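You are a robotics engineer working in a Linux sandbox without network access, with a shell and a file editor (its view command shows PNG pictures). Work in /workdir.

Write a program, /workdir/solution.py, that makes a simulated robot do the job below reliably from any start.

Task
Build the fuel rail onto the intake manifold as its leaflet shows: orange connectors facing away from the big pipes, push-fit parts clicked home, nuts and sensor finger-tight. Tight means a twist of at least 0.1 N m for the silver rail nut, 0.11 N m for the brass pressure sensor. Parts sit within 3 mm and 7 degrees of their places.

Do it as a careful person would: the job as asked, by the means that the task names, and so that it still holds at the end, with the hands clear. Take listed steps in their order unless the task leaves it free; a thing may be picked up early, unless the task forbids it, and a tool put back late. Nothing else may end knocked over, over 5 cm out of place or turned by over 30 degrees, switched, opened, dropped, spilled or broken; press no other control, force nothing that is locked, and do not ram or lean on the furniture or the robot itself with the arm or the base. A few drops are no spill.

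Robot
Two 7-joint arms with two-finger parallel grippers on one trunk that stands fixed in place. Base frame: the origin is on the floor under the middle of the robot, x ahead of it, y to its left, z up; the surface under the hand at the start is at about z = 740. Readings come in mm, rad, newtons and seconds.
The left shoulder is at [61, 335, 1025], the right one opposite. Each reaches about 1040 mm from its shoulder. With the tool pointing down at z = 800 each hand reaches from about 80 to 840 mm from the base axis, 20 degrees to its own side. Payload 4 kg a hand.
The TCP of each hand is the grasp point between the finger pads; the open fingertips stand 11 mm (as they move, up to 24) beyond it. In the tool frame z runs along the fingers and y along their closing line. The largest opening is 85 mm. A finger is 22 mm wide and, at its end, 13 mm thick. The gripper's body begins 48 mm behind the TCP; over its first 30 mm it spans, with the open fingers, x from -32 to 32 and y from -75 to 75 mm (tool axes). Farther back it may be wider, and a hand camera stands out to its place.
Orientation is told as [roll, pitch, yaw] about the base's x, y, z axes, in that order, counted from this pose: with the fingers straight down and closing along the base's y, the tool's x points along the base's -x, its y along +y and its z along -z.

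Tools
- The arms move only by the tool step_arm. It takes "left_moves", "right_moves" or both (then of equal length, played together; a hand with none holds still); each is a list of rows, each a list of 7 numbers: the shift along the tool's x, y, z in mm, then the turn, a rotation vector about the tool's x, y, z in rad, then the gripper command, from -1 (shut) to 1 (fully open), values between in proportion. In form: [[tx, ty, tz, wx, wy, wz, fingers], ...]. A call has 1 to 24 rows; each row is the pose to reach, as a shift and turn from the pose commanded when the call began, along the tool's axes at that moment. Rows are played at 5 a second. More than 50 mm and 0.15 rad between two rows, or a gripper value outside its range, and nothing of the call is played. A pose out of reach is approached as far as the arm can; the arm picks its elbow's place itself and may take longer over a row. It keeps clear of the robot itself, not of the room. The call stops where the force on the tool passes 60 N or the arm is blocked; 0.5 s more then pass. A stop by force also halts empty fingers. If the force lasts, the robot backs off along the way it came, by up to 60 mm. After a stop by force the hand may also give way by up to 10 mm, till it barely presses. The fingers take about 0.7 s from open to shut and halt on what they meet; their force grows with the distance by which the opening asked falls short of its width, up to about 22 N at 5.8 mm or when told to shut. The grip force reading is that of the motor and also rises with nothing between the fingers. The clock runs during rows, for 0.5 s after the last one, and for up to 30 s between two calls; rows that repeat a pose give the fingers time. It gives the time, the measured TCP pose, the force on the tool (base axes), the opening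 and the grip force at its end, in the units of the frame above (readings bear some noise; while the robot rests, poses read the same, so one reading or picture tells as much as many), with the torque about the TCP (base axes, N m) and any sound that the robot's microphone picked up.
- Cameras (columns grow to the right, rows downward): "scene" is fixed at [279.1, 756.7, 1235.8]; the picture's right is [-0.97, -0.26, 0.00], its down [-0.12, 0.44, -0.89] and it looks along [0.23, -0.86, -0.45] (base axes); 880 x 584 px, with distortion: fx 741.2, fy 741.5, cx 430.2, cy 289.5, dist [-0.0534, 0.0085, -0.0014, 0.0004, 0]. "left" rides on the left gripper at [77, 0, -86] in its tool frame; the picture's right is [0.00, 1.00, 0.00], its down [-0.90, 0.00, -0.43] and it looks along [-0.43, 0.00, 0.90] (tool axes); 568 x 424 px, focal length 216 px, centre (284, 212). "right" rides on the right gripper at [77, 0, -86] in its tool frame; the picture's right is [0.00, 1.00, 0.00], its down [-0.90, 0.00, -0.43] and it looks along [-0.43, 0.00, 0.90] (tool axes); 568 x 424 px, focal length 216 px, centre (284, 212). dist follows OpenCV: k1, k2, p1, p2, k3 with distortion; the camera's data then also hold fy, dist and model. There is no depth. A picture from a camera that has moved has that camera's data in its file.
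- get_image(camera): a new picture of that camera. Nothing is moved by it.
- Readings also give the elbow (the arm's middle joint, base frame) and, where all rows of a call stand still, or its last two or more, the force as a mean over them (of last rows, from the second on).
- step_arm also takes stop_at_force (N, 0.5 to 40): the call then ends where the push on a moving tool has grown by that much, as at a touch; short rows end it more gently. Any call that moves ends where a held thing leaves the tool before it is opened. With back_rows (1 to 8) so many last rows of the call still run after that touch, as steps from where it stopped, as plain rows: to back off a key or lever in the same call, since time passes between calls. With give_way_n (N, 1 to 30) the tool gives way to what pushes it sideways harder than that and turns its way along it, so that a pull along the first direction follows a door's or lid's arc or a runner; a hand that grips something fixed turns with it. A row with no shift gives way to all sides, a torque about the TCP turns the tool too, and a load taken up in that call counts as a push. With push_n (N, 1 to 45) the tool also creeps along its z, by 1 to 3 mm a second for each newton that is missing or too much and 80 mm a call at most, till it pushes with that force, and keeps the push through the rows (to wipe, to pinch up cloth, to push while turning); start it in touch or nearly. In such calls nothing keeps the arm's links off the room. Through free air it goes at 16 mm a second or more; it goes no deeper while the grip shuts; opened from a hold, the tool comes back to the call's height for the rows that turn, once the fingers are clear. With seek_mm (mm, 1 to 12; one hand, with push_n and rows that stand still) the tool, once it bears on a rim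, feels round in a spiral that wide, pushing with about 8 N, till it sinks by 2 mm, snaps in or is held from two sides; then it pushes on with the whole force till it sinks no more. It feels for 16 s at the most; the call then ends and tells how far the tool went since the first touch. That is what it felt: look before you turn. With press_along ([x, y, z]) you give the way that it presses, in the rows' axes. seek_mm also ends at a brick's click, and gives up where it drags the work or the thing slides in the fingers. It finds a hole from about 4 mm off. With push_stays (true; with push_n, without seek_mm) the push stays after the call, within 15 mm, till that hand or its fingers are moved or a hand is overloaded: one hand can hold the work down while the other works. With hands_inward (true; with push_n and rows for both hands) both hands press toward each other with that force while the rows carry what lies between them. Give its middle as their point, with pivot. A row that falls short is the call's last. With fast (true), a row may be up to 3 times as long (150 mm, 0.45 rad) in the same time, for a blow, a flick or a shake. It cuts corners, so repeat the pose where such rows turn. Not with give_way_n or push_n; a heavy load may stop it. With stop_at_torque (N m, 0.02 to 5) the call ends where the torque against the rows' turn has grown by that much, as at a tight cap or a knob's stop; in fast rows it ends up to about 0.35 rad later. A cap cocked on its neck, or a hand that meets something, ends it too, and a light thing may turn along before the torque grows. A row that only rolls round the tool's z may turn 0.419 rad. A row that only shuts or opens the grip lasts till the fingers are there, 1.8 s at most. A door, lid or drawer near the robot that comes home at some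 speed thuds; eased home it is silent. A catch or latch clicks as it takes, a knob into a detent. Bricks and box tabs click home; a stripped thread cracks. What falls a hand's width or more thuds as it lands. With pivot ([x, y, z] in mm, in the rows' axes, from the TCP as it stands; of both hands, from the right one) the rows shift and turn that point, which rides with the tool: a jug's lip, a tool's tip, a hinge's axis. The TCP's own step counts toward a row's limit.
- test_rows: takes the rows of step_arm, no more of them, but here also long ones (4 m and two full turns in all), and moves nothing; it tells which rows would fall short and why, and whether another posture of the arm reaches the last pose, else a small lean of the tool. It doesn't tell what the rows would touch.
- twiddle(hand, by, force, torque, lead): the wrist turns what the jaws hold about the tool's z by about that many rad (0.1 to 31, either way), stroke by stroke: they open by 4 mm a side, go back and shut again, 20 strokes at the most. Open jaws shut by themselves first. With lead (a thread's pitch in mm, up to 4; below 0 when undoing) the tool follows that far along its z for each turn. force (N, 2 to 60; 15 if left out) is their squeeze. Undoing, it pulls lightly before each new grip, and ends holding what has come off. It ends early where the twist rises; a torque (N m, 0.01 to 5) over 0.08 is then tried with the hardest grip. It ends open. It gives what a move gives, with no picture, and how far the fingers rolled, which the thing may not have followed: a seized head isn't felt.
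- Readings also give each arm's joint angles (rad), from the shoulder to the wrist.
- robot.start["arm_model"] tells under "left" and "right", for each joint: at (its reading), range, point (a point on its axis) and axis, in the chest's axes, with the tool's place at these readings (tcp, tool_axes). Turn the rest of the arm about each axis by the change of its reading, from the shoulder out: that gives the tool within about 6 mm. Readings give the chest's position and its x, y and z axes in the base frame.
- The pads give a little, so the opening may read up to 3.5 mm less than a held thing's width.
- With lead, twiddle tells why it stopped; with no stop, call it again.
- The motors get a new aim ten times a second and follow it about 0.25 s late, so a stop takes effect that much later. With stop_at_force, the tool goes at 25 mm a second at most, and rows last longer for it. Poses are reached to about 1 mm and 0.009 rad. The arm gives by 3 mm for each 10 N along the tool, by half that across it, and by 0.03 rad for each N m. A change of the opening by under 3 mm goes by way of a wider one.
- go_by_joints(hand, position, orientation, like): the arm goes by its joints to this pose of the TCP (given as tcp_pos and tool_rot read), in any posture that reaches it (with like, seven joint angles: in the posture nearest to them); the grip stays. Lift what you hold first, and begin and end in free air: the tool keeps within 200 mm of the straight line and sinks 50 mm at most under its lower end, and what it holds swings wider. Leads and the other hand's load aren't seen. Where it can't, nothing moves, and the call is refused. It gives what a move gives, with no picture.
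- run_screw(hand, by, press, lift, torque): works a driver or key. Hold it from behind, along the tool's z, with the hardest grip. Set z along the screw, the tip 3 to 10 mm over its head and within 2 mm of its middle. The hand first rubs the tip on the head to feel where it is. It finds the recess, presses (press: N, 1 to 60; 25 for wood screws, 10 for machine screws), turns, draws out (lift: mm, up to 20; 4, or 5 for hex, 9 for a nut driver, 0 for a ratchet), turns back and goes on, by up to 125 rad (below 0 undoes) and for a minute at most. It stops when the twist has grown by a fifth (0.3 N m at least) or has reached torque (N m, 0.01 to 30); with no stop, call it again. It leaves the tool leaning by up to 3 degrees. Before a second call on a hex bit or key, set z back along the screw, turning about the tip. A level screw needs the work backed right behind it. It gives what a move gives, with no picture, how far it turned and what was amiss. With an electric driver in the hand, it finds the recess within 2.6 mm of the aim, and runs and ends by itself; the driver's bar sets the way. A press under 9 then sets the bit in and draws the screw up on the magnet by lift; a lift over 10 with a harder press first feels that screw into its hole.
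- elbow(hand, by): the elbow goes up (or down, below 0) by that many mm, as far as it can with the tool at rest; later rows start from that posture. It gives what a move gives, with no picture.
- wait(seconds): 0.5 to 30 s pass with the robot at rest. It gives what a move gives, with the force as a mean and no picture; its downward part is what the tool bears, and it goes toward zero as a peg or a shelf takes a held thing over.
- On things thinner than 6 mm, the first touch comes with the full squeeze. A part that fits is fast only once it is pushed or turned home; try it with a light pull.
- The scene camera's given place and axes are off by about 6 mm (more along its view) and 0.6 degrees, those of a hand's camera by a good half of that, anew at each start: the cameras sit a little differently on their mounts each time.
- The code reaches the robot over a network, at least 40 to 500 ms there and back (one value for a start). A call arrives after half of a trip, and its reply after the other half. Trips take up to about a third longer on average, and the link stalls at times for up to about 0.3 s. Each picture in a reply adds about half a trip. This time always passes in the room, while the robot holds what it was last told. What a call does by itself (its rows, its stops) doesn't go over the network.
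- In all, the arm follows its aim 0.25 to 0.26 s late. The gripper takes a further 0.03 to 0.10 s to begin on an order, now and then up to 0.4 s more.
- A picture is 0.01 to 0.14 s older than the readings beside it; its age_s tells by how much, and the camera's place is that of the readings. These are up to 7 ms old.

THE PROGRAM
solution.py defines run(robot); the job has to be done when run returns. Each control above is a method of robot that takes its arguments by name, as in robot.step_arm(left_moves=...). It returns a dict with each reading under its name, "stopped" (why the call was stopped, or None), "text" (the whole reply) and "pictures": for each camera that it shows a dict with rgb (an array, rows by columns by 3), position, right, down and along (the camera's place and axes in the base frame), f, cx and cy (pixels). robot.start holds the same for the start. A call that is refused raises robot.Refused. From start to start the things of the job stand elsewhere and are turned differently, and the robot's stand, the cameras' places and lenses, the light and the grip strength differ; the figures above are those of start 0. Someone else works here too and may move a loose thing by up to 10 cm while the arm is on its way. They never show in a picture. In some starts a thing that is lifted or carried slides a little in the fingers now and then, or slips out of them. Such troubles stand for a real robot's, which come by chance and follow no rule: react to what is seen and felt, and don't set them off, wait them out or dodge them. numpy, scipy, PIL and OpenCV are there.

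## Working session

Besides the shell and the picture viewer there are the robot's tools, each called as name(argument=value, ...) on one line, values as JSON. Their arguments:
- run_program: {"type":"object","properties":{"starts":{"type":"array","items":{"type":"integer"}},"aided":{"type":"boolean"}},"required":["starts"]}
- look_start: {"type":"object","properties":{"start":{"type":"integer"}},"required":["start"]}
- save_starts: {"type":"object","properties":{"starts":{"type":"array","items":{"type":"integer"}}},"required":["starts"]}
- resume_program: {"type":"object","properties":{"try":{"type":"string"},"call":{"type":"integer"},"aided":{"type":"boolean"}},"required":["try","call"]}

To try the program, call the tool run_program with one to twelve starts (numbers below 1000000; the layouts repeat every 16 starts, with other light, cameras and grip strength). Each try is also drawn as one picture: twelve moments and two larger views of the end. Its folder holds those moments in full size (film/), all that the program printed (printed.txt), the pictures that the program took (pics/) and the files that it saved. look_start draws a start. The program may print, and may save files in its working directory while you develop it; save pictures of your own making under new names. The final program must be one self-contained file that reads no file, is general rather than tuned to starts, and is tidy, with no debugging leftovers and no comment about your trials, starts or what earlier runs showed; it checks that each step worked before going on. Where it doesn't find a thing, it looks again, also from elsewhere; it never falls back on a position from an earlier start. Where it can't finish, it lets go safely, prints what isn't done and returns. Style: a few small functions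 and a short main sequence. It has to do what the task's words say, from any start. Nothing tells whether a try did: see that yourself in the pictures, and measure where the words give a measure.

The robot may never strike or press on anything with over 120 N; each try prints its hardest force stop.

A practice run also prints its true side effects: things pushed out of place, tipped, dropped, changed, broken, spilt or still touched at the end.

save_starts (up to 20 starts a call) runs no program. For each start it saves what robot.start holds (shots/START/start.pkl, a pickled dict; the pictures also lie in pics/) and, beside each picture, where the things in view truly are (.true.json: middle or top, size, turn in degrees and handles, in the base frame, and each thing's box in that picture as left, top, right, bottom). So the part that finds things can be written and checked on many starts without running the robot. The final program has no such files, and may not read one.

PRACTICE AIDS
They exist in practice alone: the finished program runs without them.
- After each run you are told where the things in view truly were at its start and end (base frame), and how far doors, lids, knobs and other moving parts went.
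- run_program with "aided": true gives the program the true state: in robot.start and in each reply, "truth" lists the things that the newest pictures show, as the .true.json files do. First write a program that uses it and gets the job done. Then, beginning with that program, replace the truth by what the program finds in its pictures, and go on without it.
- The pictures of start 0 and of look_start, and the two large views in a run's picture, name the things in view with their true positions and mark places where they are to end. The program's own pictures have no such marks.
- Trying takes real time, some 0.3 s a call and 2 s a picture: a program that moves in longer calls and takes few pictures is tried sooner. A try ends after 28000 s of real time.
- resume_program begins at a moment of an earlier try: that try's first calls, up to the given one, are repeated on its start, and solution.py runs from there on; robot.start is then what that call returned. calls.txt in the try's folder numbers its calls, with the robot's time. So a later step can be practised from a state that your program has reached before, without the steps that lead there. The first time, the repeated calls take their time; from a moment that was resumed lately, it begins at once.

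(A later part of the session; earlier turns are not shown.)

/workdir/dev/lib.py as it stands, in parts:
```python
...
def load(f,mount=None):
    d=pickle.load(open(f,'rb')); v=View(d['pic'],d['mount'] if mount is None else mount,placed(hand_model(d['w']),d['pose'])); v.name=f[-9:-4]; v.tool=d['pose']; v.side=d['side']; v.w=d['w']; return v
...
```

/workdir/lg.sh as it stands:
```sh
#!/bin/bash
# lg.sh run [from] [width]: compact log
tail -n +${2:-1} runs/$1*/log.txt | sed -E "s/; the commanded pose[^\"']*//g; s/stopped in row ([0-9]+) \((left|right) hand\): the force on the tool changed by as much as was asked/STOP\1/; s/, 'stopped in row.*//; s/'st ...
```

```bash
cd /workdir && for s in 7 11; do echo == $s; ./lg.sh 018_start$s 1 200 | grep -v '^ *#' | head -150; done
```

```text
== 7
CALIBRATED [-0.14,0.21,0.46] [484.8 -50.1 739.8] tilt 0.0 yaw -0.1
CALIBRATED [-0.99,2.66,4.84] [485.0 -50.2 739.5] tilt 0.0 yaw -0.0
manifold agreement 0.794
rail agreement 0.684
 found injector 0.73
 found injector 0.7
 found injector 0.683
 found injector 0.65
 found damper 0.682
 found sensor 0.634
 found spacer 0.744
 found spacer 0.667
 found cap 0.796
 found cap 0.731
 found grommet 0.882
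 found grommet 0.853
 found grommet 0.847
 found grommet 0.839
 found nut 0.733
 found nut 0.587
SURVEY [569.4 -32.9 739.2] tilt 0.1 yaw -91.8 
 rail [674.9 -47.5 773.0] tilt 0.5 yaw -90.0 
 injector [462.5 -151.3 746.7] tilt 88.8 yaw -46.4 
 injector [375.6 83.9 754.8] tilt 96.4 yaw 172.3 
 injector [355.3 31.7 748.1] tilt 90.1 yaw 76.6 
 injector [381.8 271.8 747.3] tilt 89.1 yaw 23.8 
 damper [435.9 -35.2 740.0] tilt 0.0 yaw 26.2 
 sensor [377.5 113.1 739.5] tilt 0.0 yaw 32.2 
 spacer [375.6 -22.8 739.5] tilt 0.1 yaw -99.8 
 spacer [460.9 16.9 739.4] tilt 0.0 yaw -11.8 
 cap [439.4 -264.8 739.7] tilt 0.0 yaw 0.0 
 cap [418.5 -55.5 739.6] tilt 0.0 yaw 23.1 
 grommet [513.1 -192.8 739.3] tilt 0.0 yaw -111.6 
 grommet [603.6 176.9 739.6] tilt 0.0 yaw 5.9 
 grommet [376.4 -109.5 739.5] tilt 0.0 yaw 49.8 
 grommet [380.6 -230.7 739.4] tilt 0.0 yaw -43.0 
 nut [480.0 -258.9 739.7] tilt 0.0 yaw 149.5 
 nut [378.6 80.3 739.6] tilt 0.0 yaw 0.0
EXAMINE spacer [460.9 16.9 739.4] tilt 0.0 yaw -11.8 -> [461.4 17.2 739.9] tilt 0.1 yaw -11.8 0.636
TAKE spacer left 18 lean 0.242 0.397
 inhand [-0.25,-0.01,0.64] [0.13,-0.88,-0.01] 0.719
 manifold [-0.16,-0.5,-0.06] -1.116 0.807
 peck [0,0] 0.347 [0.7,-0.63]
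CHECK spacer [-0.1 0.5 0.4] tilt 0.5 yaw 0.0 0.619 
EXAMINE spacer [375.6 -22.8 739.5] tilt 0.1 yaw -99.8 -> [376.1 -23.0 739.2] tilt 0.1 yaw -99.3 0.75
 neighbour injector [355.3 31.7 748.1] tilt 90.1 yaw 76.6 -> [355.8 31.6 747.1] tilt 89.6 yaw 43.7 0.65
TAKE spacer right 18 lean 0.135 0.107
 inhand [-0.32,-0.02,-0.04] [0.05,-0.58,0.0] 0.771
 manifold [-0.11,0.36,0.02] -0.562 0.798
 peck [0,0] -0.122 [-0.23,0.22]
CHECK spacer [-0.1 0.0 -1.2] tilt 0.7 yaw -0.0 0.694 
EXAMINE grommet [380.6 -230.7 739.4] tilt 0.0 yaw -43.0 -> [380.7 -230.7 739.2] tilt 0.1 yaw -43.0 0.731
TAKE grommet right 18 lean 0.077 0.125
 inhand [-0.09,0.01,-0.29] [0.04,0.39,-0.0] 0.647
 manifold [0.01,0.86,-0.36] -0.637 0.606
 peck [0,0] 5.522 [0.4,0.62]
 peck [0,0] 1.322 [-0.74,-0.06]
CHECK grommet [-0.0 0.0 1.3] tilt 0.6 yaw 0.1 0.551 
EXAMINE grommet [376.4 -109.5 739.5] tilt 0.0 yaw 49.8 -> [376.8 -109.4 739.4] tilt 0.0 yaw -0.0 0.181
TROUBLE no grommet lies where one was seen
manifold agreement 0.771
rail agreement 0.675
 found injector 0.716
 found injector 0.699
 found injector 0.665
 found injector 0.636
 found damper 0.67
 found sensor 0.618
 found cap 0.81
 found cap 0.745
 found grommet 0.865
 found grommet 0.865
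 found grommet 0.86
 found nut 0.724
 found nut 0.513
SURVEY [569.4 -32.7 739.1] tilt 0.1 yaw -91.9 
 rail [674.9 -47.5 772.8] tilt 1.0 yaw -90.0 
 injector [462.6 -151.2 746.8] tilt 89.1 yaw -44.8 
 injector [355.4 31.6 747.9] tilt 89.6 yaw 63.5 
 injector [375.9 83.2 756.5] tilt 97.7 yaw 174.9 
 injector [382.0 271.8 747.7] tilt 89.0 yaw 23.6 
 damper [436.2 -34.9 739.8] tilt 0.0 yaw -13.2 
 sensor [377.5 112.9 739.6] tilt 0.0 yaw 28.8 
 cap [439.4 -265.1 739.6] tilt 0.0 yaw 96.9 
 cap [418.6 -55.5 739.5] tilt 0.0 yaw -7.9 
 grommet [513.0 -192.6 739.3] tilt 0.0 yaw -85.5 
 grommet [603.8 177.0 739.8] tilt 0.0 yaw -43.0 
 grommet [378.8 -50.3 739.5] tilt 0.0 yaw 141.4 
 nut [479.9 -258.9 739.6] tilt 0.0 yaw 140.2 
 nut [378.8 80.6 739.4] tilt 0.0 yaw 158.5
EXAMINE grommet [378.8 -50.3 739.5] tilt 0.0 yaw 141.4 -> [378.9 -50.7 739.9] tilt 0.1 yaw 141.3 0.833
TAKE grommet left 18 lean 0.057 0.084
 inhand [-0.03,-0.04,0.32] [0.02,-1.74,0.0] 0.656
 manifold [0.18,-0.15,-0.22] -0.032 0.647
 peck [0,0] 1.283 [0.04,-0.1]
CHECK grommet [0.0 -0.0 0.7] tilt 0.3 yaw -0.0 0.607 
EXAMINE grommet [603.8 177.0 739.8] tilt 0.0 yaw -43.0 -> [603.6 177.0 739.7] tilt 0.1 yaw -43.0 0.862
TAKE grommet left 18 lean 0.059 0.143
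 inhand [-0.06,-0.04,-0.28] [0.04,-1.49,0.0] 0.694
 manifold [-0.28,-0.19,0.37] -0.947 0.707
 peck [0,0] 3.129 [0.66,-0.21]
 peck [0,0] 0.229 [-0.36,-0.01]
CHECK grommet [0.0 0.2 0.7] tilt 0.6 yaw 0.0 0.642 
EXAMINE grommet [513.0 -192.6 739.3] tilt 0.0 yaw -85.5 -> [513.4 -192.6 739.5] tilt 0.1 yaw -85.5 0.807
TAKE grommet right 18 lean 0.061 0.159
 inhand [-0.15,-0.02,0.04] [0.02,-1.64,0.0] 0.642
 manifold [0.27,0.42,0.02] 0.954 0.716
 peck [0,0] 0.46 [-0.42,-0.09]
CHECK grommet [-0.0 -0.0 0.5] tilt 0.4 yaw 0.0 0.633 
EXAMINE injector [382.0 271.8 747.7] tilt 89.0 yaw 23.6 -> [381.7 271.9 748.0] tilt 90.1 yaw 45.5 0.686
TAKE injector right 12 lean 45.055 45.0
 inhand [0.26,-0.04,0.76] [0.22,-2.94,-0.16] 0.779
 peck [0,0] 10.219 [0.17,0.51]
 peck [0,0] 10.519 [0.08,-0.41]
 peck [0.56,0.7] 9.919 [0.68,1.0]
 peck [-0.7,0.56] 10.219 [-0.56,0.85]
 peck [-0.56,-0.7] 10.219 [0.07,-0.9]
 peck [0.7,-0.56] 10.419 [0.1,-0.23]
 peck [-0.22,1.69] -0.581 [0.29,1.67]
EXAMINE injector [485.0 -135.4 744.5] tilt 0.0 yaw -60.0 -> [485.1 -135.5 744.9] tilt 0.8 yaw -56.6 0.59
TAKE injector right 17 lean 0.754 0.184
 inhand [-0.19,-0.01,0.12] [0.07,0.47,-0.01] 0.711
 manifold [-0.15,0.03,-0.22] -0.844 0.77
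 peck [0,0] 2.189 [0.54,-0.07]
 push 1.189
CHECK injector [0.0 -0.3 0.3] tilt 0.3 yaw 2.4 0.621 snap
EXAMINE injector [375.9 83.2 756.5] tilt 97.7 yaw 174.9 -> [376.4 83.1 755.8] tilt 97.7 yaw 176.3 0.671
 neighbour sensor [377.5 112.9 739.6] tilt 0.0 yaw 28.8 -> [378.0 113.0 739.3] tilt 0.0 yaw 0.0 0.594
 neighbour nut [378.8 80.6 739.4] tilt 0.0 yaw 158.5 -> [379.1 80.5 739.4] tilt 0.0 yaw 135.9 0.562
TAKE injector right 12 lean 3.741 5.341
 inhand [-0.02,0.04,-1.99] [0.01,0.58,-0.22] 0.675
EXAMINE injector [386.9 -169.9 748.0] tilt 90.0 yaw 90.0 -> [388.2 -173.2 747.7] tilt 90.0 yaw 179.3 0.648
TAKE injector right 17 lean 29.969 60.0
 inhand [0.15,0.07,0.12] [-0.06,-0.46,-0.04] 0.65
 peck [0,0] -1.022 [-1.0,-0.28]
EXAMINE injector [485.2 127.6 744.5] tilt 0.0 yaw 90.0 -> [524.8 112.6 771.5] tilt 1.5 yaw -157.9 0.197
TROUBLE no injector lies where one was seen
manifold agreement 0.772
rail agreement 0.728
 found injector 0.703
 found injector 0.698
 found injector 0.681
 found damper 0.665
 found sensor 0.588
 found cap 0.814
 found cap 0.638
 found nut 0.699
 found nut 0.685
SURVEY [569.3 -32.8 739.3] tilt 0.1 yaw -91.9 
 rail [675.0 -47.5 772.6] tilt 0.4 yaw -90.0 
== 11
CALIBRATED [2.16,0.13,5.5] [435.1 100.0 739.6] tilt 0.0 yaw 0.2
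CALIBRATED [1.99,1.78,1.63] [435.1 99.8 739.7] tilt 0.0 yaw -0.0
manifold agreement 0.77
rail agreement 0.711
 found injector 0.705
 found injector 0.656
 found injector 0.636
 found injector 0.508
 found damper 0.738
 found sensor 0.472
 found spacer 0.692
 found spacer 0.637
 found cap 0.833
 found cap 0.708
 found grommet 0.88
 found grommet 0.823
 found grommet 0.818
 found grommet 0.773
 found nut 0.75
 found nut 0.677
SURVEY [506.2 102.5 739.1] tilt 0.0 yaw -90.0 
 rail [668.1 55.0 760.3] tilt 0.7 yaw -90.6 
 injector [360.2 -39.1 747.6] tilt 89.6 yaw -76.7 
 injector [452.1 357.6 747.4] tilt 89.6 yaw -104.9 
 injector [355.2 97.8 747.7] tilt 89.2 yaw -141.9 
 injector [454.5 19.7 744.6] tilt 5.0 yaw -174.5 
 damper [406.8 -63.0 739.6] tilt 0.0 yaw 0.0 
 sensor [406.2 11.3 739.5] tilt 0.0 yaw 151.1 
 spacer [484.7 -124.6 739.6] tilt 0.1 yaw -65.9 
 spacer [595.5 -117.9 739.6] tilt 0.0 yaw 0.0 
 cap [385.1 60.6 739.7] tilt 0.0 yaw -98.3 
 cap [413.2 -9.8 739.6] tilt 0.0 yaw -130.1 
 grommet [339.2 24.8 739.3] tilt 0.0 yaw 64.3 
 grommet [349.1 213.8 739.5] tilt 0.0 yaw 62.0 
 grommet [632.7 300.9 739.1] tilt 0.0 yaw 11.4 
 grommet [342.2 257.4 739.4] tilt 0.0 yaw 0.0 
 nut [350.8 -105.3 739.6] tilt 0.0 yaw 39.9 
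 nut [391.1 -129.2 739.4] tilt 0.0 yaw 142.4
EXAMINE spacer [595.5 -117.9 739.6] tilt 0.0 yaw 0.0 -> [595.6 -118.3 739.2] tilt 0.1 yaw 0.0 0.67
TAKE spacer right 18 lean 0.117 0.042
 inhand [-0.25,-0.0,0.16] [-0.04,-0.27,0.0] 0.731
 manifold [0.03,-0.2,0.07] -1.182 0.781
 peck [0,0] -0.302 [0.56,0.03]
CHECK spacer [0.3 -0.0 -1.8] tilt 0.4 yaw 0.0 0.637 
EXAMINE spacer [484.7 -124.6 739.6] tilt 0.1 yaw -65.9 -> [484.7 -124.2 739.8] tilt 0.2 yaw -66.3 0.685
TAKE spacer left 18 lean 0.157 0.039
 inhand [-0.19,-0.05,0.13] [0.08,-0.28,-0.0] 0.684
 manifold [-0.14,0.0,0.08] 4.452 0.738
 peck [0,0] -0.077 [0.22,-0.91]
CHECK spacer [0.2 0.0 -1.2] tilt 1.1 yaw -0.0 0.622 
EXAMINE grommet [342.2 257.4 739.4] tilt 0.0 yaw 0.0 -> [341.9 257.2 739.2] tilt 0.1 yaw 0.1 0.884
TAKE grommet right 18 lean 0.057 0.055
 inhand [-0.14,-0.02,0.5] [0.02,-1.73,0.0] 0.683
 manifold [0.03,-0.06,-0.17] -3.637 0.634
 peck [0,0] 5.863 [0.93,-0.43]
 peck [0,0] 0.163 [-0.84,0.11]
CHECK grommet [-0.2 0.1 1.3] tilt 1.0 yaw 0.0 0.631 
EXAMINE grommet [632.7 300.9 739.1] tilt 0.0 yaw 11.4 -> [632.9 301.0 739.4] tilt 0.0 yaw 11.5 0.829
TAKE grommet left 18 lean 0.05 0.099
 inhand [0.07,-0.04,-0.95] [0.04,0.24,-0.01] 0.492
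 manifold [-0.07,0.6,-0.09] 3.005 0.557
 peck [0,0] 5.845 [0.61,0.8]
 peck [0,0] -0.055 [-0.84,-0.59]
CHECK grommet [-0.1 -0.1 1.2] tilt 1.0 yaw -0.1 0.587 
EXAMINE grommet [349.1 213.8 739.5] tilt 0.0 yaw 62.0 -> [349.3 213.7 739.7] tilt 0.1 yaw 62.0 0.816
TAKE grommet left 18 lean 0.053 0.119
 inhand [-0.01,-0.03,0.14] [0.05,-1.94,-0.0] 0.588
 manifold [-0.04,-0.27,0.18] -1.036 0.602
 peck [0,0] 0.621 [0.01,0.72]
CHECK grommet [0.2 0.0 0.1] tilt 1.3 yaw 0.1 0.519 
EXAMINE grommet [339.2 24.8 739.3] tilt 0.0 yaw 64.3 -> [339.0 24.7 739.4] tilt 0.1 yaw 64.2 0.803
TAKE grommet left 18 lean 0.067 0.131
 inhand [-0.18,-0.02,-0.42] [-0.0,-2.66,0.0] 0.638
 manifold [0.04,-0.44,0.11] 1.06 0.579
 peck [0,0] -0.029 [0.34,0.23]
CHECK grommet [0.2 -0.0 -0.1] tilt 1.0 yaw 0.1 0.723 
EXAMINE injector [454.5 19.7 744.6] tilt 5.0 yaw -174.5 -> [453.4 19.8 744.0] tilt 6.1 yaw -175.9 0.51
TAKE injector left 17 lean 15.411 14.823
 inhand [0.02,-0.03,-0.0] [-0.05,0.22,-0.04] 0.524
 manifold [-0.02,0.3,0.05] -0.81 0.73
 peck [0,0] 0.945 [-0.37,-0.06]
CHECK injector [0.1 -0.7 1.8] tilt 0.8 yaw 13.4 0.463 snap
EXAMINE injector [355.2 97.8 747.7] tilt 89.2 yaw -141.9 -> [355.2 97.9 747.8] tilt 89.5 yaw -141.2 0.722
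TAKE injector left 17 lean 0.531 2.078
 inhand [0.01,-0.13,0.61] [0.01,-0.59,0.25] 0.477
EXAMINE injector [337.0 80.0 748.2] tilt 90.0 yaw 90.0 -> [336.9 80.1 747.3] tilt 88.9 yaw 115.9 0.665
TAKE injector right 17 lean 28.924 60.0
 inhand [-0.43,0.08,0.05] [0.14,-1.68,0.3] 0.591
 peck [0,0] -0.623 [0.27,0.31]
EXAMINE injector [435.2 277.6 744.7] tilt 0.0 yaw 60.0 -> [446.3 277.0 745.6] tilt 2.3 yaw 47.5 0.069
TROUBLE no injector lies where one was seen
manifold agreement 0.716
rail agreement 0.693
 found injector 0.735
 found injector 0.684
 found injector 0.649
 found damper 0.645
 found sensor 0.376
 found cap 0.806
 found cap 0.404
 found nut 0.729
 found nut 0.673
SURVEY [506.2 102.6 739.3] tilt 0.1 yaw -90.0 
 rail [668.3 55.1 760.3] tilt 0.4 yaw -90.6 
 injector [360.4 -39.1 747.9] tilt 89.7 yaw -72.8 
 injector [440.6 -42.9 747.7] tilt 89.8 yaw -118.0 
 injector [452.0 357.7 747.6] tilt 89.7 yaw -90.6 
 damper [419.7 -116.0 772.7] tilt 180.0 yaw -174.4 
 sensor [392.6 14.2 754.3] tilt 100.2 yaw 32.6 
 cap [385.3 60.5 739.7] tilt 0.0 yaw 0.0 
 cap [412.4 15.4 748.6] tilt 97.7 yaw 88.0 
 nut [351.0 -105.3 739.8] tilt 0.0 yaw 33.7 
 nut [391.3 -129.3 739.7] tilt 0.0 yaw 141.1
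EXAMINE injector [452.0 357.7 747.6] tilt 89.7 yaw -90.6 -> [452.7 357.9 748.2] tilt 89.6 yaw -81.2 0.685
TAKE injector left 17 lean 0.448 2.039
 inhand [0.1,0.01,-0.11] [0.0,0.21,-0.16] 0.599
EXAMINE injector [337.0 80.0 748.2] tilt 90.0 yaw 90.0 -> [337.4 80.5 747.1] tilt 89.0 yaw 121.2 0.635
TAKE injector right 17 lean 28.976 60.0
 inhand [-0.49,0.05,0.15] [0.09,-0.41,0.28] 0.607
 peck [0,0] 0.015 [0.06,0.33]
EXAMINE injector [435.2 277.6 744.7] tilt 0.0 yaw 60.0 -> [450.4 248.0 771.7] tilt 1.3 yaw -172.8 0.081
TROUBLE no injector lies where one was seen
```

```bash
cd /workdir && ./lg.sh 018_start11 1 330 | awk '/TAKE injector right 17 lean 28.976/{f=1} f' | head -90; python3 -c "
import pickle,numpy as np
d=pickle.load(open('shots/0/start.pkl','rb'))
import json
for s in ('left','right'):
    m=d['arm_model'][s]
    for k,v in m.items():
        if isinstance(v,list) and isinstance(v[0],dict):
            for j in v: print(s,j)
        else: print(s,k,v)
"
```

```text
TAKE injector right 17 lean 28.976 60.0
 #303 r 640.2 [338.7 148.8 821.9] h1.57 w 24.6 
 #304 r 643.0 [336.5 114.2 814.9] h1.58 l-0.01,0.50 w 24.6 Mz -0.03 
 #305 r 645.2 [336.5 115.4 775.7] h1.58 l0.00,0.51 w 24.6 Mz 0.03 
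 #306 r 646.9 [336.4 114.6 766.3] h1.58 l0.00,0.51 w 24.6 
 #307 r 647.9 [336.6 114.6 766.5] h1.57 l0.00,0.50 w 16.8 
 #308 r 649.9 [336.6 115.6 797.2] h1.58 l-0.00,0.50 w 16.8 Mz -0.06 
 #309 r 654.9 [426.6 262.5 813.1] h1.03 l-0.54,-0.90 w 16.8 
 #310 r 655.7 [426.2 261.5 813.3] h1.03 l-0.54,-0.90 w 16.8 
 #311 look r
 inhand [-0.49,0.05,0.15] [0.09,-0.41,0.28] 0.607
 #312 r 656.9 [425.8 259.8 802.2] h1.03 l-0.53,-0.90 w 16.8 
 #313 r 659.3 [425.6 261.6 791.1] h1.03 l-0.54,-0.90 w 16.8 F [2.5,1.3,1.0] Mz -0.04 
 peck [0,0] 0.015 [0.06,0.33]
 #314 r 660.4 [425.1 261.5 789.8] h1.04 l-0.53,-0.90 w 24.8 
 #315 r 662.6 [424.5 260.9 826.0] h1.04 l-0.53,-0.90 w 24.8 Mz -0.03 
 #316 r 668.7 [378.0 -488.8 1059.6] h-0.00 w 24.3 
 #317 r 669.9 [379.5 -489.8 1060.6] h0.00 w 24.3 
 #318 l 674.5 [379.4 262.4 839.9] h1.83 w 24.8 
 #319 look l
 #320 l 677.4 [495.7 289.7 837.9] h1.84 w 24.8 
 #321 look l
 #322 l 680.0 [427.3 305.8 840.3] h1.84 w 24.8 Mz -0.03 
 #323 look l
EXAMINE injector [435.2 277.6 744.7] tilt 0.0 yaw 60.0 -> [450.4 248.0 771.7] tilt 1.3 yaw -172.8 0.081
TROUBLE no injector lies where one was seen
 #324 l 682.7 [427.5 305.8 840.4] h1.84 w 33.0 
 #325 l 685.1 [427.1 305.3 878.7] h1.84 w 33.0 Mz 0.03 
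 #326 l 686.4 [427.2 305.3 878.7] h1.84 w 85.4 Mz -0.03 
 #327 l 691.6 [356.0 183.8 905.1] h0.00 w 85.4 
 #328 look l
 #329 l 694.4 [495.7 184.9 905.3] h-0.01 w 85.4 
 #330 look l
 #331 l 697.4 [628.0 204.5 907.5] h-0.01 w 85.4 
 #332 look l
 #333 l 700.4 [609.1 374.1 902.3] h-0.00 w 85.4 
 #334 look l
 #335 l 703.3 [479.6 374.9 905.8] h0.00 w 85.4 Mz 0.04 
 #336 look l
 #337 l 706.1 [356.3 363.4 906.9] h0.00 w 85.4 
 #338 look l
 #339 r 707.8 [379.5 -489.7 1060.6] h0.00 w 85.1 Mz 0.05 
 #340 l 711.0 [378.6 492.8 1060.3] h0.00 w 85.4 
 #341 r 715.3 [355.0 35.1 906.9] h0.00 w 85.1 
 #342 look r
 #343 r 718.4 [490.8 37.1 905.4] h0.00 w 85.1 
 #344 look r
 #345 r 720.3 [498.8 36.0 905.4] h-0.00 w 85.1 {'right hand out of reach,approached as far as the arm can': 'row 3 (row 3: joint 6,7 at its end (1 is at the shoulder); short by 26.0 mm and 0.0 rad)'}
 #346 r 721.2 [507.2 34.1 904.8] h0.01 w 85.1 Mz 0.03 {'right hand out of reach,approached as far as the arm can': 'row 1 (row 1: joint 6,7 at its end (1 is at the shoulder); short by 11.0 mm and 0.0 rad)'}
 #347 r 722.0 [515.3 33.5 904.6] h0.02 w 85.1 Mz -0.03 {'right hand out of reach,approached as far as the arm can': 'row 1 (row 1: joint 6,7 at its end (1 is at the shoulder); short by 10.0 mm and 0.0 rad)'}
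 #348 r 726.5 [377.6 -489.3 1054.7] h-0.00 w 85.1 
 #349 l 728.4 [379.4 490.7 1060.1] h0.00 w 85.4 Mz 0.03 
 #350 r 730.5 [379.0 -490.1 1056.8] h-0.00 w 85.1 
left at [0.20054, 0.62169, -0.48084, 1.24704, 0.28047, 1.33762, 2.47296]
left range [[-3.05433, 3.05433], [-2.19911, 2.19911], [-3.05433, 3.05433], [0.03491, 2.53073], [-3.05433, 3.05433], [-2.04204, 2.04204], [-3.05433, 3.05433]]
left point [[60.0, 330.0, -128.4], [61.1, 335.3, 0.0], [182.4, 317.1, 171.0], [299.0, 287.6, 343.7], [454.7, 156.9, 297.3], [535.5, 92.9, 272.8], [535.4, 92.8, 105.4]]
left axis [[0.0, 0.0, -1.0], [0.1993, 0.9799, 0.0], [0.5708, -0.1161, 0.8129], [0.5451, 0.7939, -0.2694], [0.7637, -0.6028, -0.231], [0.6196, 0.785, 0.0], [0.0, 0.0, -1.0]]
left slides [False, False, False, False, False, False, False]
left tcp [535.4, 92.8, -36.7]
left tool_axes [[-1.0, -0.0005, 0.0], [-0.0005, 1.0, 0.0], [0.0, 0.0, -1.0]]
right at [-0.48101, 0.52901, -1.02206, 1.61181, 0.4681, 1.26746, 2.51868]
right range [[-3.05433, 3.05433], [-2.19911, 2.19911], [-3.05433, 3.05433], [0.03491, 2.53073], [-3.05433, 3.05433], [-2.04204, 2.04204], [-3.05433, 3.05433]]
right point [[60.0, -330.0, -128.4], [57.5, -334.8, 0.0], [148.7, -389.6, 181.6], [240.2, -433.6, 366.0], [399.1, -312.3, 306.5], [481.1, -253.2, 274.9], [481.1, -253.0, 107.4]]
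right axis [[0.0, 0.0, 1.0], [0.4627, 0.8865, 0.0], [-0.4475, 0.2336, -0.8633], [-0.4115, 0.8032, 0.4306], [-0.775, -0.557, 0.2984], [-0.5836, 0.812, 0.0], [-0.0002, -0.0001, 1.0]]
right slides [False, False, False, False, False, False, False]
right tcp [481.1, -253.0, -34.6]
right tool_axes [[-1.0, -0.0003, -0.0002], [-0.0003, 1.0, 0.0001], [0.0002, 0.0001, -1.0]]
```

```bash
cd /workdir && ls runs/018_start11 | grep -v pkl; sed -n '300,320p' runs/018_start11/calls.txt | cut -c1-300; tail -c 1500 runs/018_start11/printed.txt; ./lg.sh 018_start11 1 330 | awk '/#350 /{f=1} f' | grep -v found | head -60
```

```text
calls.txt
film
film.png
log.txt
pics
printed.txt
solution.py
300 635.7 s get_image
301 638.2 s step_arm
302 638.3 s get_image
303 640.2 s step_arm
304 643.0 s step_arm
305 645.2 s step_arm
306 646.9 s step_arm
307 647.9 s step_arm
308 649.9 s step_arm
309 654.9 s step_arm
310 655.7 s step_arm
311 655.9 s get_image
312 656.9 s step_arm
313 659.3 s step_arm
314 660.4 s step_arm
315 662.6 s step_arm
316 668.7 s step_arm
317 669.9 s step_arm
318 674.5 s step_arm
319 674.7 s get_image
320 677.4 s step_arm
Stopped: the right hand did not get through: out of reach. Not fitted: injector, injector, injector, rail, nut, nut, damper, sensor, cap, cap
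 #350 r 730.5 [379.0 -490.1 1056.8] h-0.00 w 85.1 
```

```bash
cd /workdir && for s in 0 12; do echo == $s; ./lg.sh 018_start$s 1 260 | grep -v '^ *#.*look' | grep -v found | awk '/^ *#/{ if ($0 ~ /reach|meet|left the|heard/) print; next} {print}' | grep -v '^ [a-z]* \[.*tilt' | head -120; done
```

```text
== 0
CALIBRATED [3.48,1.62,5.33] [434.8 0.1 739.8] tilt 0.0 yaw 0.1
CALIBRATED [2.13,-4.04,1.36] [435.0 0.2 739.7] tilt 0.0 yaw 0.1
manifold agreement 0.816
rail agreement 0.71
SURVEY [524.1 0.5 739.3] tilt 0.1 yaw -89.5 
EXAMINE spacer [361.7 -82.7 739.3] tilt 0.1 yaw -35.3 -> [361.6 -83.1 739.6] tilt 0.1 yaw -35.3 0.769
TAKE spacer left 18 lean 0.143 0.053
 inhand [-0.21,0.02,0.4] [0.0,-0.19,0.0] 0.724
 manifold [0.13,-0.35,-0.16] 1.349 0.789
 peck [0,0] -0.322 [0.36,-0.69]
CHECK spacer [-0.0 -0.6 -1.1] tilt 0.5 yaw 0.0 0.617 
EXAMINE spacer [480.4 -283.3 739.5] tilt 0.1 yaw 0.0 -> [480.1 -283.3 739.7] tilt 0.1 yaw -0.1 0.817
TAKE spacer right 18 lean 0.123 0.081
 inhand [-0.03,-0.06,0.42] [0.12,-0.62,-0.0] 0.615
 manifold [-0.63,0.05,-0.07] -1.853 0.825
 peck [0,0] 0.551 [-0.31,-0.45]
CHECK spacer [-0.1 0.0 0.5] tilt 0.1 yaw 0.0 0.725 
EXAMINE grommet [380.6 194.7 739.8] tilt 0.0 yaw 123.2 -> [380.9 195.1 739.4] tilt 0.0 yaw 123.2 0.872
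TAKE grommet right 18 lean 0.044 0.088
 inhand [-0.12,-0.05,-0.7] [0.04,-0.58,0.0] 0.736
 manifold [0.29,-0.03,-0.04] -0.28 0.707
 peck [0,0] 5.723 [-0.28,0.1]
 peck [0,0] 0.423 [0.36,-0.5]
CHECK grommet [-0.2 -0.1 1.0] tilt 0.3 yaw -0.0 0.574 
EXAMINE grommet [434.9 254.4 739.7] tilt 0.0 yaw 109.5 -> [435.2 254.2 739.8] tilt 0.1 yaw 109.5 0.696
TAKE grommet left 18 lean 0.064 0.06
 inhand [-0.06,0.02,0.43] [-0.03,-1.48,-0.0] 0.644
 manifold [0.71,0.46,0.09] 2.01 0.58
 peck [0,0] 5.995 [0.35,-0.33]
 peck [0,0] 0.395 [-0.54,0.62]
CHECK grommet [0.1 -0.0 1.6] tilt 0.1 yaw -0.0 0.637 
EXAMINE grommet [357.4 -10.1 739.8] tilt 0.0 yaw 139.8 -> [357.1 -10.3 739.7] tilt 0.1 yaw 139.8 0.86
TAKE grommet left 18 lean 0.071 0.094
TROUBLE the fingers did not shut on the grommet
manifold agreement 0.768
rail agreement 0.732
SURVEY [523.9 0.6 739.2] tilt 0.0 yaw -89.5 
EXAMINE grommet [360.2 -106.5 739.8] tilt 0.0 yaw -0.0 -> [360.4 -106.4 739.6] tilt 0.0 yaw -0.0 0.831
TAKE grommet right 18 lean 0.046 0.036
 inhand [-0.17,-0.02,-0.79] [0.01,-2.04,0.0] 0.764
 manifold [-0.15,-0.18,-0.07] 0.011 0.739
 peck [0,0] 5.768 [0.18,-0.1]
 peck [0,0] 0.568 [0.28,-0.5]
CHECK grommet [-0.1 0.0 0.9] tilt 0.6 yaw -0.0 0.61 
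EXAMINE grommet [431.4 -204.1 739.7] tilt 0.0 yaw -135.8 -> [431.6 -204.1 739.6] tilt 0.0 yaw -135.9 0.812
TAKE grommet right 18 lean 0.045 0.017
 inhand [-0.07,-0.05,-0.27] [0.07,-0.89,0.0] 0.707
 manifold [0.07,0.08,0.0] 0.296 0.694
 peck [0,0] 0.477 [-0.07,0.03]
CHECK grommet [-0.1 -0.1 0.3] tilt 1.4 yaw -0.0 0.667 
 #223 r 512.2 [704.7 -3.4 856.7] h3.13 w 25.6 {'right hand out of reach,approached as far as the arm can': 'row 4 (row 4: joint 4 at its end (1 is at the shoulder); short by 30.0 mm and 0.0 rad)'}
 #224 r 513.2 [704.2 4.1 857.1] h3.13 l-0.02,-0.00 w 25.6 {'right hand out of reach,approached as far as the arm can': 'row 1 (row 1: joint 4 at its end (1 is at the shoulder); short by 10.0 mm and 0.0 rad)'}
 #225 r 514.2 [702.1 10.8 857.2] h3.13 l-0.01,-0.01 w 25.6 {'right hand out of reach,approached as far as the arm can': 'row 1 (row 1: joint 4 at its end (1 is at the shoulder); short by 9.0 mm and 0.017 rad)'}
TROUBLE the right hand did not get through: out of reach
 #227 r 517.4 [699.6 10.7 877.4] h3.13 l-0.02,-0.02 w 33.8 Mz -0.03 {'right hand out of reach,approached as far as the arm can': 'row 6 (row 6: joint 4 at its end (1 is at the shoulder); short by 6.0 mm and 0.0 rad)'}
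manifold agreement 0.771
rail agreement 0.74
SURVEY [524.0 0.6 739.3] tilt 0.0 yaw -89.5 
 #256 l 605.7 [675.7 -33.7 890.4] h-2.92 w 85.3 {'left hand out of reach,approached as far as the arm can': 'row 6 (row 6: joint 4 at its end (1 is at the shoulder); short by 17.0 mm and 0.105 rad)'}
 #257 l 606.7 [677.2 -34.7 890.8] h-2.94 w 85.3 Mz -0.04 {'left hand out of reach,approached as far as the arm can': 'row 1 (row 1: joint 4 at its end (1 is at the shoulder); short by 16.0 mm and 0.105 rad)'}
 #258 l 607.7 [680.1 -36.8 882.7] h-2.97 l-0.01,0.01 w 85.3 {'left hand out of reach,approached as far as the arm can': 'row 1 (row 1: joint 4 at its end (1 is at the shoulder); short by 11.0 mm and 0.035 rad)'}
TROUBLE the left hand did not get through: out of reach
 #259 l 610.0 [677.6 -36.2 904.0] h-2.97 l-0.02,0.01 w 85.3 Mz 0.03 {'left hand out of reach,approached as far as the arm can': 'row 6 (row 6: joint 4 at its end (1 is at the shoulder); short by 6.0 mm and 0.0 rad)'}
manifold agreement 0.793
rail agreement 0.702
SURVEY [524.0 0.5 739.3] tilt 0.1 yaw -89.5 
EXAMINE injector [333.6 146.6 748.1] tilt 89.3 yaw -163.1 -> [334.0 147.3 747.4] tilt 89.2 yaw -177.9 0.718
TAKE injector right 17 lean 0.793 1.528
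 inhand [-0.09,0.02,0.37] [-0.0,-0.27,-0.1] 0.735
EXAMINE injector [336.9 -59.7 748.2] tilt 90.0 yaw 90.0 -> [337.4 -60.1 747.2] tilt 89.1 yaw 161.4 0.709
TAKE injector right 17 lean 29.12 60.0
 inhand [-0.27,0.01,0.13] [0.07,-0.22,0.02] 0.721
 peck [0,0] -1.167 [-0.46,0.49]
EXAMINE injector [434.7 178.0 744.7] tilt 0.0 yaw 90.1 -> [441.9 202.1 771.4] tilt 2.0 yaw -20.4 0.158
TROUBLE no injector lies where one was seen
manifold agreement 0.775
rail agreement 0.733
SURVEY [523.9 0.6 739.4] tilt 0.0 yaw -89.5 
 #361 r 875.6 [703.6 5.5 844.8] h3.13 w 85.1 {'right hand out of reach,approached as far as the arm can': 'row 4 (row 4: joint 4 at its end (1 is at the shoulder); short by 21.0 mm and 0.0 rad)'}
 #362 r 876.7 [702.4 12.4 845.0] h3.13 w 85.1 {'right hand out of reach,approached as far as the arm can': 'row 1 (row 1: joint 4 at its end (1 is at the shoulder); short by 9.0 mm and 0.0 rad)'}
 #363 r 877.8 [701.3 16.6 843.8] h3.13 l-0.01,-0.01 w 85.1 {'right hand out of reach,approached as far as the arm can': 'row 1 (row 1: joint 4 at its end (1 is at the shoulder); short by 15.0 mm and 0.0 rad)'}
TROUBLE the right hand did not get through: out of reach
 #364 r 880.2 [699.9 15.7 866.2] h3.13 l-0.02,-0.01 w 85.1 Mz -0.03 {'right hand out of reach,approached as far as the arm can': 'row 6 (row 6: joint 4 at its end (1 is at the shoulder); short by 5.0 mm and 0.0 rad)'}
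manifold agreement 0.773
rail agreement 0.682
SURVEY [524.0 0.5 739.5] tilt 0.0 yaw -89.5 
EXAMINE injector [434.0 276.8 747.7] tilt 89.1 yaw -40.5 -> [435.0 276.8 748.3] tilt 89.7 yaw -51.5 0.699
TAKE injector left 17 lean 0.273 2.835
 inhand [0.14,0.05,0.99] [-0.01,-0.78,-0.1] 0.553
EXAMINE injector [363.1 -59.7 748.2] tilt 90.0 yaw -146.3 -> [362.2 -60.0 748.1] tilt 89.6 yaw -167.6 0.689
TAKE injector left 17 lean 44.639 45.0
 inhand [-0.14,-0.01,-0.62] [-0.26,3.31,0.28] 0.561
 peck [0,0] -0.689 [-0.08,0.31]
EXAMINE injector [434.7 178.0 744.7] tilt 0.0 yaw 60.1 -> [433.8 177.1 745.4] tilt 0.8 yaw 12.3 0.607
TAKE injector left 17 lean 0.839 0.032
 inhand [-0.12,0.01,1.53] [0.21,-0.18,0.01] 0.561
 manifold [0.11,-0.19,-0.05] 1.745 0.727
 peck [0,0] 2.452 [0.31,-0.43]
 #443 l 1070.6 [524.4 48.4 823.0] h-3.13 w 16.8 {"STOP6's line,as far along as the tool got",'heard': 'snap'}
 push 1.352
CHECK injector [-0.0 -0.1 0.4] tilt 0.4 yaw -0.6 0.421 snap
EXAMINE injector [351.0 54.2 747.3] tilt 89.1 yaw 154.0 -> [351.3 54.9 747.4] tilt 89.4 yaw 128.8 0.68
TAKE injector right 17 lean 29.37 60.0
 #461 r 1109.2 [353.6 88.9 797.4] h1.54 l0.01,0.51 w 0.2 {'stopped in row 1 (right hand): the held thing left the tool'}
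TROUBLE the right hand did not get through: stopped in row 1 (right hand): the held thing left the tool
== 12
CALIBRATED [0.04,-5.03,2.29] [335.3 99.9 740.4] tilt 0.0 yaw 0.1
CALIBRATED [-1.04,0.24,-0.46] [335.4 99.5 739.7] tilt 0.0 yaw 0.1
manifold agreement 0.782
rail agreement 0.614
SURVEY [408.4 85.7 739.7] tilt 0.0 yaw -89.9 
EXAMINE spacer [283.4 229.4 739.9] tilt 0.0 yaw -179.1 -> [283.6 229.0 739.9] tilt 0.1 yaw -178.9 0.61
TAKE spacer right 18 lean 0.145 0.027
 inhand [-0.21,0.03,1.01] [-0.14,0.41,-0.0] 0.563
 manifold [-0.03,-0.14,-0.21] -0.924 0.749
 peck [0,0] -0.66 [0.14,0.8]
CHECK spacer [0.0 0.1 -2.4] tilt 0.5 yaw 0.0 0.601 
EXAMINE spacer [302.9 -40.6 739.7] tilt 0.1 yaw -13.2 -> [302.5 -40.2 740.2] tilt 0.2 yaw -13.4 0.627
TAKE spacer left 18 lean 0.17 0.049
 inhand [-0.26,0.01,0.01] [-0.06,-0.29,0.0] 0.812
 manifold [-0.02,-0.2,0.22] 1.548 0.76
 peck [0,0] -0.131 [0.5,0.0]
CHECK spacer [0.0 0.1 -1.6] tilt 0.2 yaw -0.0 0.575 
EXAMINE grommet [360.2 154.6 739.4] tilt 0.0 yaw -80.9 -> [360.5 154.1 739.5] tilt 0.1 yaw -80.8 0.532
TAKE grommet right 18 lean 0.053 0.069
 inhand [0.07,0.07,1.08] [-0.07,-0.41,0.06] 0.459
 manifold [0.24,0.53,-0.34] -0.657 0.523
 peck [0,0] 5.324 [-0.05,-0.07]
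 peck [0,0] 5.724 [-0.01,0.52]
 peck [0.56,0.7] 5.824 [0.45,0.43]
 peck [-0.7,0.56] 5.524 [0.07,0.54]
 peck [-0.56,-0.7] -0.376 [-0.82,-0.33]
CHECK grommet [-0.1 0.0 -0.8] tilt 0.9 yaw 0.0 0.634 
 #134 r 305.2 [190.3 271.1 842.7] h2.13 w 25.7 {'right hand out of reach,approached as far as the arm can': 'row 14 (row 14: the arm would meet the other arm; short by 4.0 mm and 0.017 rad)'}
EXAMINE grommet [239.1 307.6 739.7] tilt 0.0 yaw 0.0 -> [239.5 307.3 739.6] tilt 0.0 yaw -0.0 0.654
 neighbour injector [290.0 359.4 747.2] tilt 88.7 yaw -127.5 -> [290.6 358.9 747.4] tilt 89.4 yaw -76.8 0.618
TAKE grommet right 18 lean 14.984 14.895
 inhand [0.01,0.04,0.48] [-0.03,-1.18,0.02] 0.551
 manifold [0.08,-0.28,-0.08] -0.601 0.64
 peck [0,0] 1.683 [0.17,-0.03]
CHECK grommet [0.1 0.1 0.1] tilt 0.9 yaw -0.1 0.591 
EXAMINE grommet [276.6 185.4 739.6] tilt 0.0 yaw 46.1 -> [276.9 185.4 739.9] tilt 0.1 yaw 46.1 0.766
TAKE grommet right 18 lean 0.054 0.162
 inhand [-0.11,0.02,1.08] [-0.02,-2.17,-0.0] 0.637
 manifold [-0.09,0.31,0.0] 0.487 0.679
 peck [0,0] 0.159 [-0.37,-0.21]
CHECK grommet [0.0 -0.1 0.7] tilt 0.5 yaw -0.0 0.485 
EXAMINE grommet [268.3 140.4 739.6] tilt 0.0 yaw 15.6 -> [268.5 140.5 739.9] tilt 0.0 yaw 15.7 0.735
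TAKE grommet right 18 lean 0.038 0.178
 inhand [-0.09,-0.01,1.3] [0.0,-1.48,0.0] 0.655
 manifold [0.03,-0.16,-0.27] 1.109 0.621
 peck [0,0] 6.064 [0.27,0.16]
 peck [0,0] 0.964 [0.13,-0.26]
CHECK grommet [0.1 -0.0 -1.1] tilt 0.5 yaw -0.1 0.516 
EXAMINE injector [220.3 49.0 747.6] tilt 89.4 yaw -159.6 -> [220.9 48.8 746.9] tilt 89.0 yaw -179.4 0.602
TAKE injector right 10 lean 1.0 1.879
 inhand [-0.11,0.01,-4.36] [-0.0,3.78,-0.07] 0.537
EXAMINE injector [263.5 199.3 748.2] tilt 90.0 yaw -90.0 -> [263.5 197.7 748.5] tilt 89.7 yaw -6.3 0.672
TAKE injector right 17 lean 44.741 45.0
 inhand [0.02,0.03,-0.48] [0.16,3.96,-0.2] 0.523
 peck [0,0] -1.733 [0.59,-0.23]
EXAMINE injector [335.5 14.3 744.7] tilt 0.0 yaw -89.9 -> [331.9 14.1 744.3] tilt 2.6 yaw -36.3 0.544
TAKE injector right 17 lean 2.575 0.197
 inhand [-0.19,0.02,0.8] [-0.25,1.69,0.02] 0.625
 manifold [-0.1,-0.19,0.12] -0.719 0.714
 peck [0,0] 19.899 [-0.49,0.87]
 peck [0,0] 21.899 [1.1,-0.08]
 peck [0.56,0.7] 19.499 [0.04,0.55]
 peck [-0.7,0.56] 4.299 [-1.99,1.15]
 #254 r 532.0 [407.8 37.8 823.3] h-0.00 w 16.6 Mz 0.03 {"STOP7's line,as far along as the tool got",'heard': 'snap'}
 push 0.499
 #255 r 533.2 [409.0 37.5 823.0] h0.01 w 25.0 {'heard': 'pop'}
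 #260 r 543.6 [408.6 37.8 854.0] h0.01 w 0.3 {"STOP9's line,as far along as the tool got",'heard': 'snap'}
 press 1.085 snappopsnap
CHECK injector [-0.0 -0.6 1.1] tilt 0.7 yaw 6.7 0.535 snappopsnap
EXAMINE injector [326.1 370.9 747.4] tilt 88.9 yaw -0.3 -> [325.6 370.7 747.7] tilt 89.4 yaw 13.4 0.596
TAKE injector left 76 lean 13.6 15.0
 inhand [-0.21,-0.0,-1.03] [0.26,0.97,-0.25] 0.735
EXAMINE injector [263.5 199.3 748.2] tilt 90.0 yaw -90.0 -> [263.0 198.5 748.2] tilt 89.1 yaw -36.5 0.609
TAKE injector left 17 lean 29.09 60.0
 inhand [-0.27,0.11,1.38] [0.23,-0.85,0.48] 0.626
 peck [0,0] -1.542 [0.12,0.28]
EXAMINE injector [335.3 177.3 744.7] tilt 0.0 yaw -119.9 -> [328.0 139.5 773.3] tilt 86.6 yaw -141.2 0.06
TROUBLE no injector lies where one was seen
manifold agreement 0.722
rail agreement 0.685
SURVEY [408.4 85.8 739.6] tilt 0.1 yaw -89.9 
EXAMINE injector [226.4 60.8 747.1] tilt 88.9 yaw 71.8 -> [226.8 59.9 747.0] tilt 88.8 yaw 16.4 0.453
TAKE injector right 17 lean 28.841 60.0
 inhand [-0.55,0.01,0.07] [-0.02,-0.68,-0.01] 0.341
 peck [0,0] 7.45 [-0.44,1.02]
 peck [0,0] 9.65 [0.51,0.04]
 peck [0.56,0.7] -1.25 [0.29,0.85]
EXAMINE injector [335.2 277.3 744.7] tilt 0.0 yaw 90.1 -> [335.8 276.5 744.8] tilt 0.9 yaw 17.6 0.502
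TAKE injector right 17 lean 0.913 0.127
 inhand [-0.19,0.04,1.53] [0.23,1.18,-0.01] 0.644
 manifold [-0.11,0.06,-0.12] 0.592 0.704
 peck [0,0] 19.975 [-0.08,0.71]
 peck [0,0] 20.575 [-0.08,0.1]
 peck [0.56,0.7] 21.375 [0.65,0.7]
 #385 r 806.5 [408.8 -58.2 822.5] h0.00 w 16.9 Mz -0.03 {"STOP17's line,as far along as the tool got",'heard': 'snap'}
 peck [-0.7,0.56] 0.675 [-1.21,-0.09]
CHECK injector [-0.3 -0.5 0.7] tilt 0.7 yaw -2.4 0.608 snap
 #392 r 822.0 [293.4 360.4 821.4] h2.03 w 24.7 {'right hand out of reach,approached as far as the arm can': 'row 5 (row 5: joint 4 at its end (1 is at the shoulder); short by 17.0 mm and 0.0 rad)'}
 #393 r 822.9 [296.3 360.8 820.4] h2.04 w 24.7 {'right hand out of reach,approached as far as the arm can': 'row 1 (row 1: joint 4 at its end (1 is at the shoulder); short by 17.0 mm and 0.0 rad)'}
 #394 r 823.9 [298.4 360.7 820.4] h2.04 w 24.7 Mz -0.04 {'right hand out of reach,approached as far as the arm can': 'row 1 (row 1: joint 4 at its end (1 is at the shoulder); short by 15.0 mm and 0.017 rad)'}
TROUBLE the right hand did not get through: out of reach
 #396 r 827.5 [297.4 358.9 850.8] h2.04 l-0.01,-0.02 w 33.0 {'right hand out of reach,approached as far as the arm can': 'row 8 (row 8: joint 4 at its end (1 is at the shoulder); short by 6.0 mm and 0.0 rad)'}
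manifold agreement 0.71
rail agreement 0.585
SURVEY [408.5 85.7 739.8] tilt 0.1 yaw -89.9 
 #428 r 917.4 [294.1 361.0 818.2] h2.04 w 85.3 {'right hand out of reach,approached as far as the arm can': 'row 5 (row 5: joint 4 at its end (1 is at the shoulder); short by 20.0 mm and 0.0 rad)'}
 #429 r 918.3 [296.5 360.6 818.1] h2.04 w 85.3 {'right hand out of reach,approached as far as the arm can': 'row 1 (row 1: joint 4 at its end (1 is at the shoulder); short by 15.0 mm and 0.017 rad)'}
 #430 r 919.2 [298.0 361.3 818.9] h2.04 w 85.3 {'right hand out of reach,approached as far as the arm can': 'row 1 (row 1: joint 4 at its end (1 is at the shoulder); short by 14.0 mm and 0.017 rad)'}
TROUBLE the right hand did not get through: out of reach
manifold agreement 0.723
rail agreement 0.694
SURVEY [408.4 85.6 739.7] tilt 0.1 yaw -89.9 
 #462 r 1009.6 [294.0 360.3 819.5] h2.03 w 85.3 {'right hand out of reach,approached as far as the arm can': 'row 5 (row 5: joint 4 at its end (1 is at the shoulder); short by 20.0 mm and 0.0 rad)'}
 #463 r 1011.0 [295.8 360.8 819.3] h2.03 w 85.3 {'right hand out of reach,approached as far as the arm can': 'row 1 (row 1: joint 4 at its end (1 is at the shoulder); short by 16.0 mm and 0.017 rad)'}
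 #464 r 1012.1 [298.6 361.5 820.3] h2.03 w 85.3 {'right hand out of reach,approached as far as the arm can': 'row 1 (row 1: joint 4 at its end (1 is at the shoulder); short by 15.0 mm and 0.017 rad)'}
TROUBLE the right hand did not get through: out of reach
 #465 r 1015.2 [297.3 358.2 854.4] h2.04 l-0.01,-0.02 w 85.3 {'right hand out of reach,approached as far as the arm can': 'row 9 (row 9: joint 4 at its end (1 is at the shoulder); short by 5.0 mm and 0.0 rad)'}
manifold agreement 0.729
rail agreement 0.607
SURVEY [408.4 85.7 739.8] tilt 0.1 yaw -89.9 
```

```bash
cd /workdir
./lg.sh 018_start12 1 200 | grep -B12 -A28 'yaw -36.3' | cut -c1-170; cat dev/v.py
```

```text
 #225 r 479.6 [335.9 33.5 807.4] h1.53 l0.04,0.78 w 17.1 
 #226 r 482.1 [336.9 32.5 794.0] h1.53 l0.03,0.79 w 17.1 Mz 0.03 
 peck [0,0] -1.733 [0.59,-0.23]
 #227 r 483.2 [336.9 32.5 794.2] h1.53 l0.03,0.79 w 24.9 
 #228 r 485.5 [336.8 32.3 829.9] h1.53 l0.03,0.79 w 24.9 
 #229 r 491.9 [335.4 74.6 859.6] h-0.00 w 24.9 
 #230 r 493.1 [336.4 73.9 836.9] h-0.00 w 24.9 
 #231 look r
 #232 r 496.1 [336.6 -46.2 836.5] h-0.00 w 24.9 
 #233 look r
 #234 r 498.9 [364.7 14.3 836.7] h-0.00 w 24.9 
 #235 look r
EXAMINE injector [335.5 14.3 744.7] tilt 0.0 yaw -89.9 -> [331.9 14.1 744.3] tilt 2.6 yaw -36.3 0.544
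TAKE injector right 17 lean 2.575 0.197
 #236 r 504.1 [334.3 15.1 858.0] h0.94 l0.05,0.00 w 24.9 
 #237 r 506.4 [334.5 12.8 821.9] h0.94 l0.05,0.00 w 24.9 
 #238 r 508.1 [334.9 13.7 813.4] h0.94 l0.05,0.00 w 24.9 
 #239 r 509.2 [334.8 14.5 813.9] h0.94 l0.04,0.00 w 17.2 
 #240 r 511.3 [334.5 14.2 842.6] h0.94 l0.05,0.00 w 17.2 Mz 0.04 
 #241 r 514.9 [409.4 37.7 853.2] h0.01 w 17.2 
 #242 look r
 inhand [-0.19,0.02,0.8] [-0.25,1.69,0.02] 0.625
 manifold [-0.1,-0.19,0.12] -0.719 0.714
 #243 r 516.2 [408.4 37.3 847.3] h0.01 w 17.2 
 #244 r 518.1 [408.3 38.2 842.7] h-0.00 w 17.2 Mz -0.04 {"STOP6's line,as far along as the tool got"}
 peck [0,0] 19.899 [-0.49,0.87]
 #245 r 519.0 [408.3 37.9 845.8] h-0.00 w 17.2 
 #246 r 519.8 [410.0 37.4 844.7] h0.01 w 17.2 Mz 0.03 
 #247 r 521.1 [410.1 37.4 844.7] h0.01 w 17.2 Mz -0.04 {"STOP3's line,as far along as the tool got"}
 peck [0,0] 21.899 [1.1,-0.08]
 #248 r 522.0 [409.0 37.2 847.9] h0.01 w 17.2 
 #249 r 523.0 [409.0 38.0 845.9] h0.00 w 17.2 
 #250 r 524.7 [408.9 38.3 842.3] h0.00 w 17.2 {"STOP5's line,as far along as the tool got"}
 peck [0.56,0.7] 19.499 [0.04,0.55]
 #251 r 525.6 [409.0 38.4 845.5] h0.00 w 17.2 Mz 0.03 
 #252 r 526.5 [408.0 38.1 844.1] h0.00 w 17.2 
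 #253 r 530.0 [407.0 38.9 827.1] h0.00 w 16.6 {"STOP14's line,as far along as the tool got"}
 peck [-0.7,0.56] 4.299 [-1.99,1.15]
 #254 r 532.0 [407.8 37.8 823.3] h-0.00 w 16.6 Mz 0.03 {"STOP7's line,as far along as the tool got",'heard': 'snap'}
 push 0.499
 #255 r 533.2 [409.0 37.5 823.0] h0.01 w 25.0 {'heard': 'pop'}
exec(open('/workdir/dev/lib.py').read())
# v.py run scale cols n[@half] ... : crops round the fingertips (or @x,y,z,half)
d=glob.glob('/workdir/runs/'+sys.argv[1]+'*')[0]; sc=float(sys.argv[2]); ims=[]
for a in sys.argv[4:]:
    n,_,c=a.partition('@'); v=load(d+'/v%04d.pkl'%int(n)); c=list(map(float,c.split(','))) if c else None
    ims.append(draw(v,[],sc,None if not c else (apply(v.tool,(0,0,35)) if len(c)==1 else c[:3],c[-1])))
sheet(ims,int(sys.argv[3]))
```

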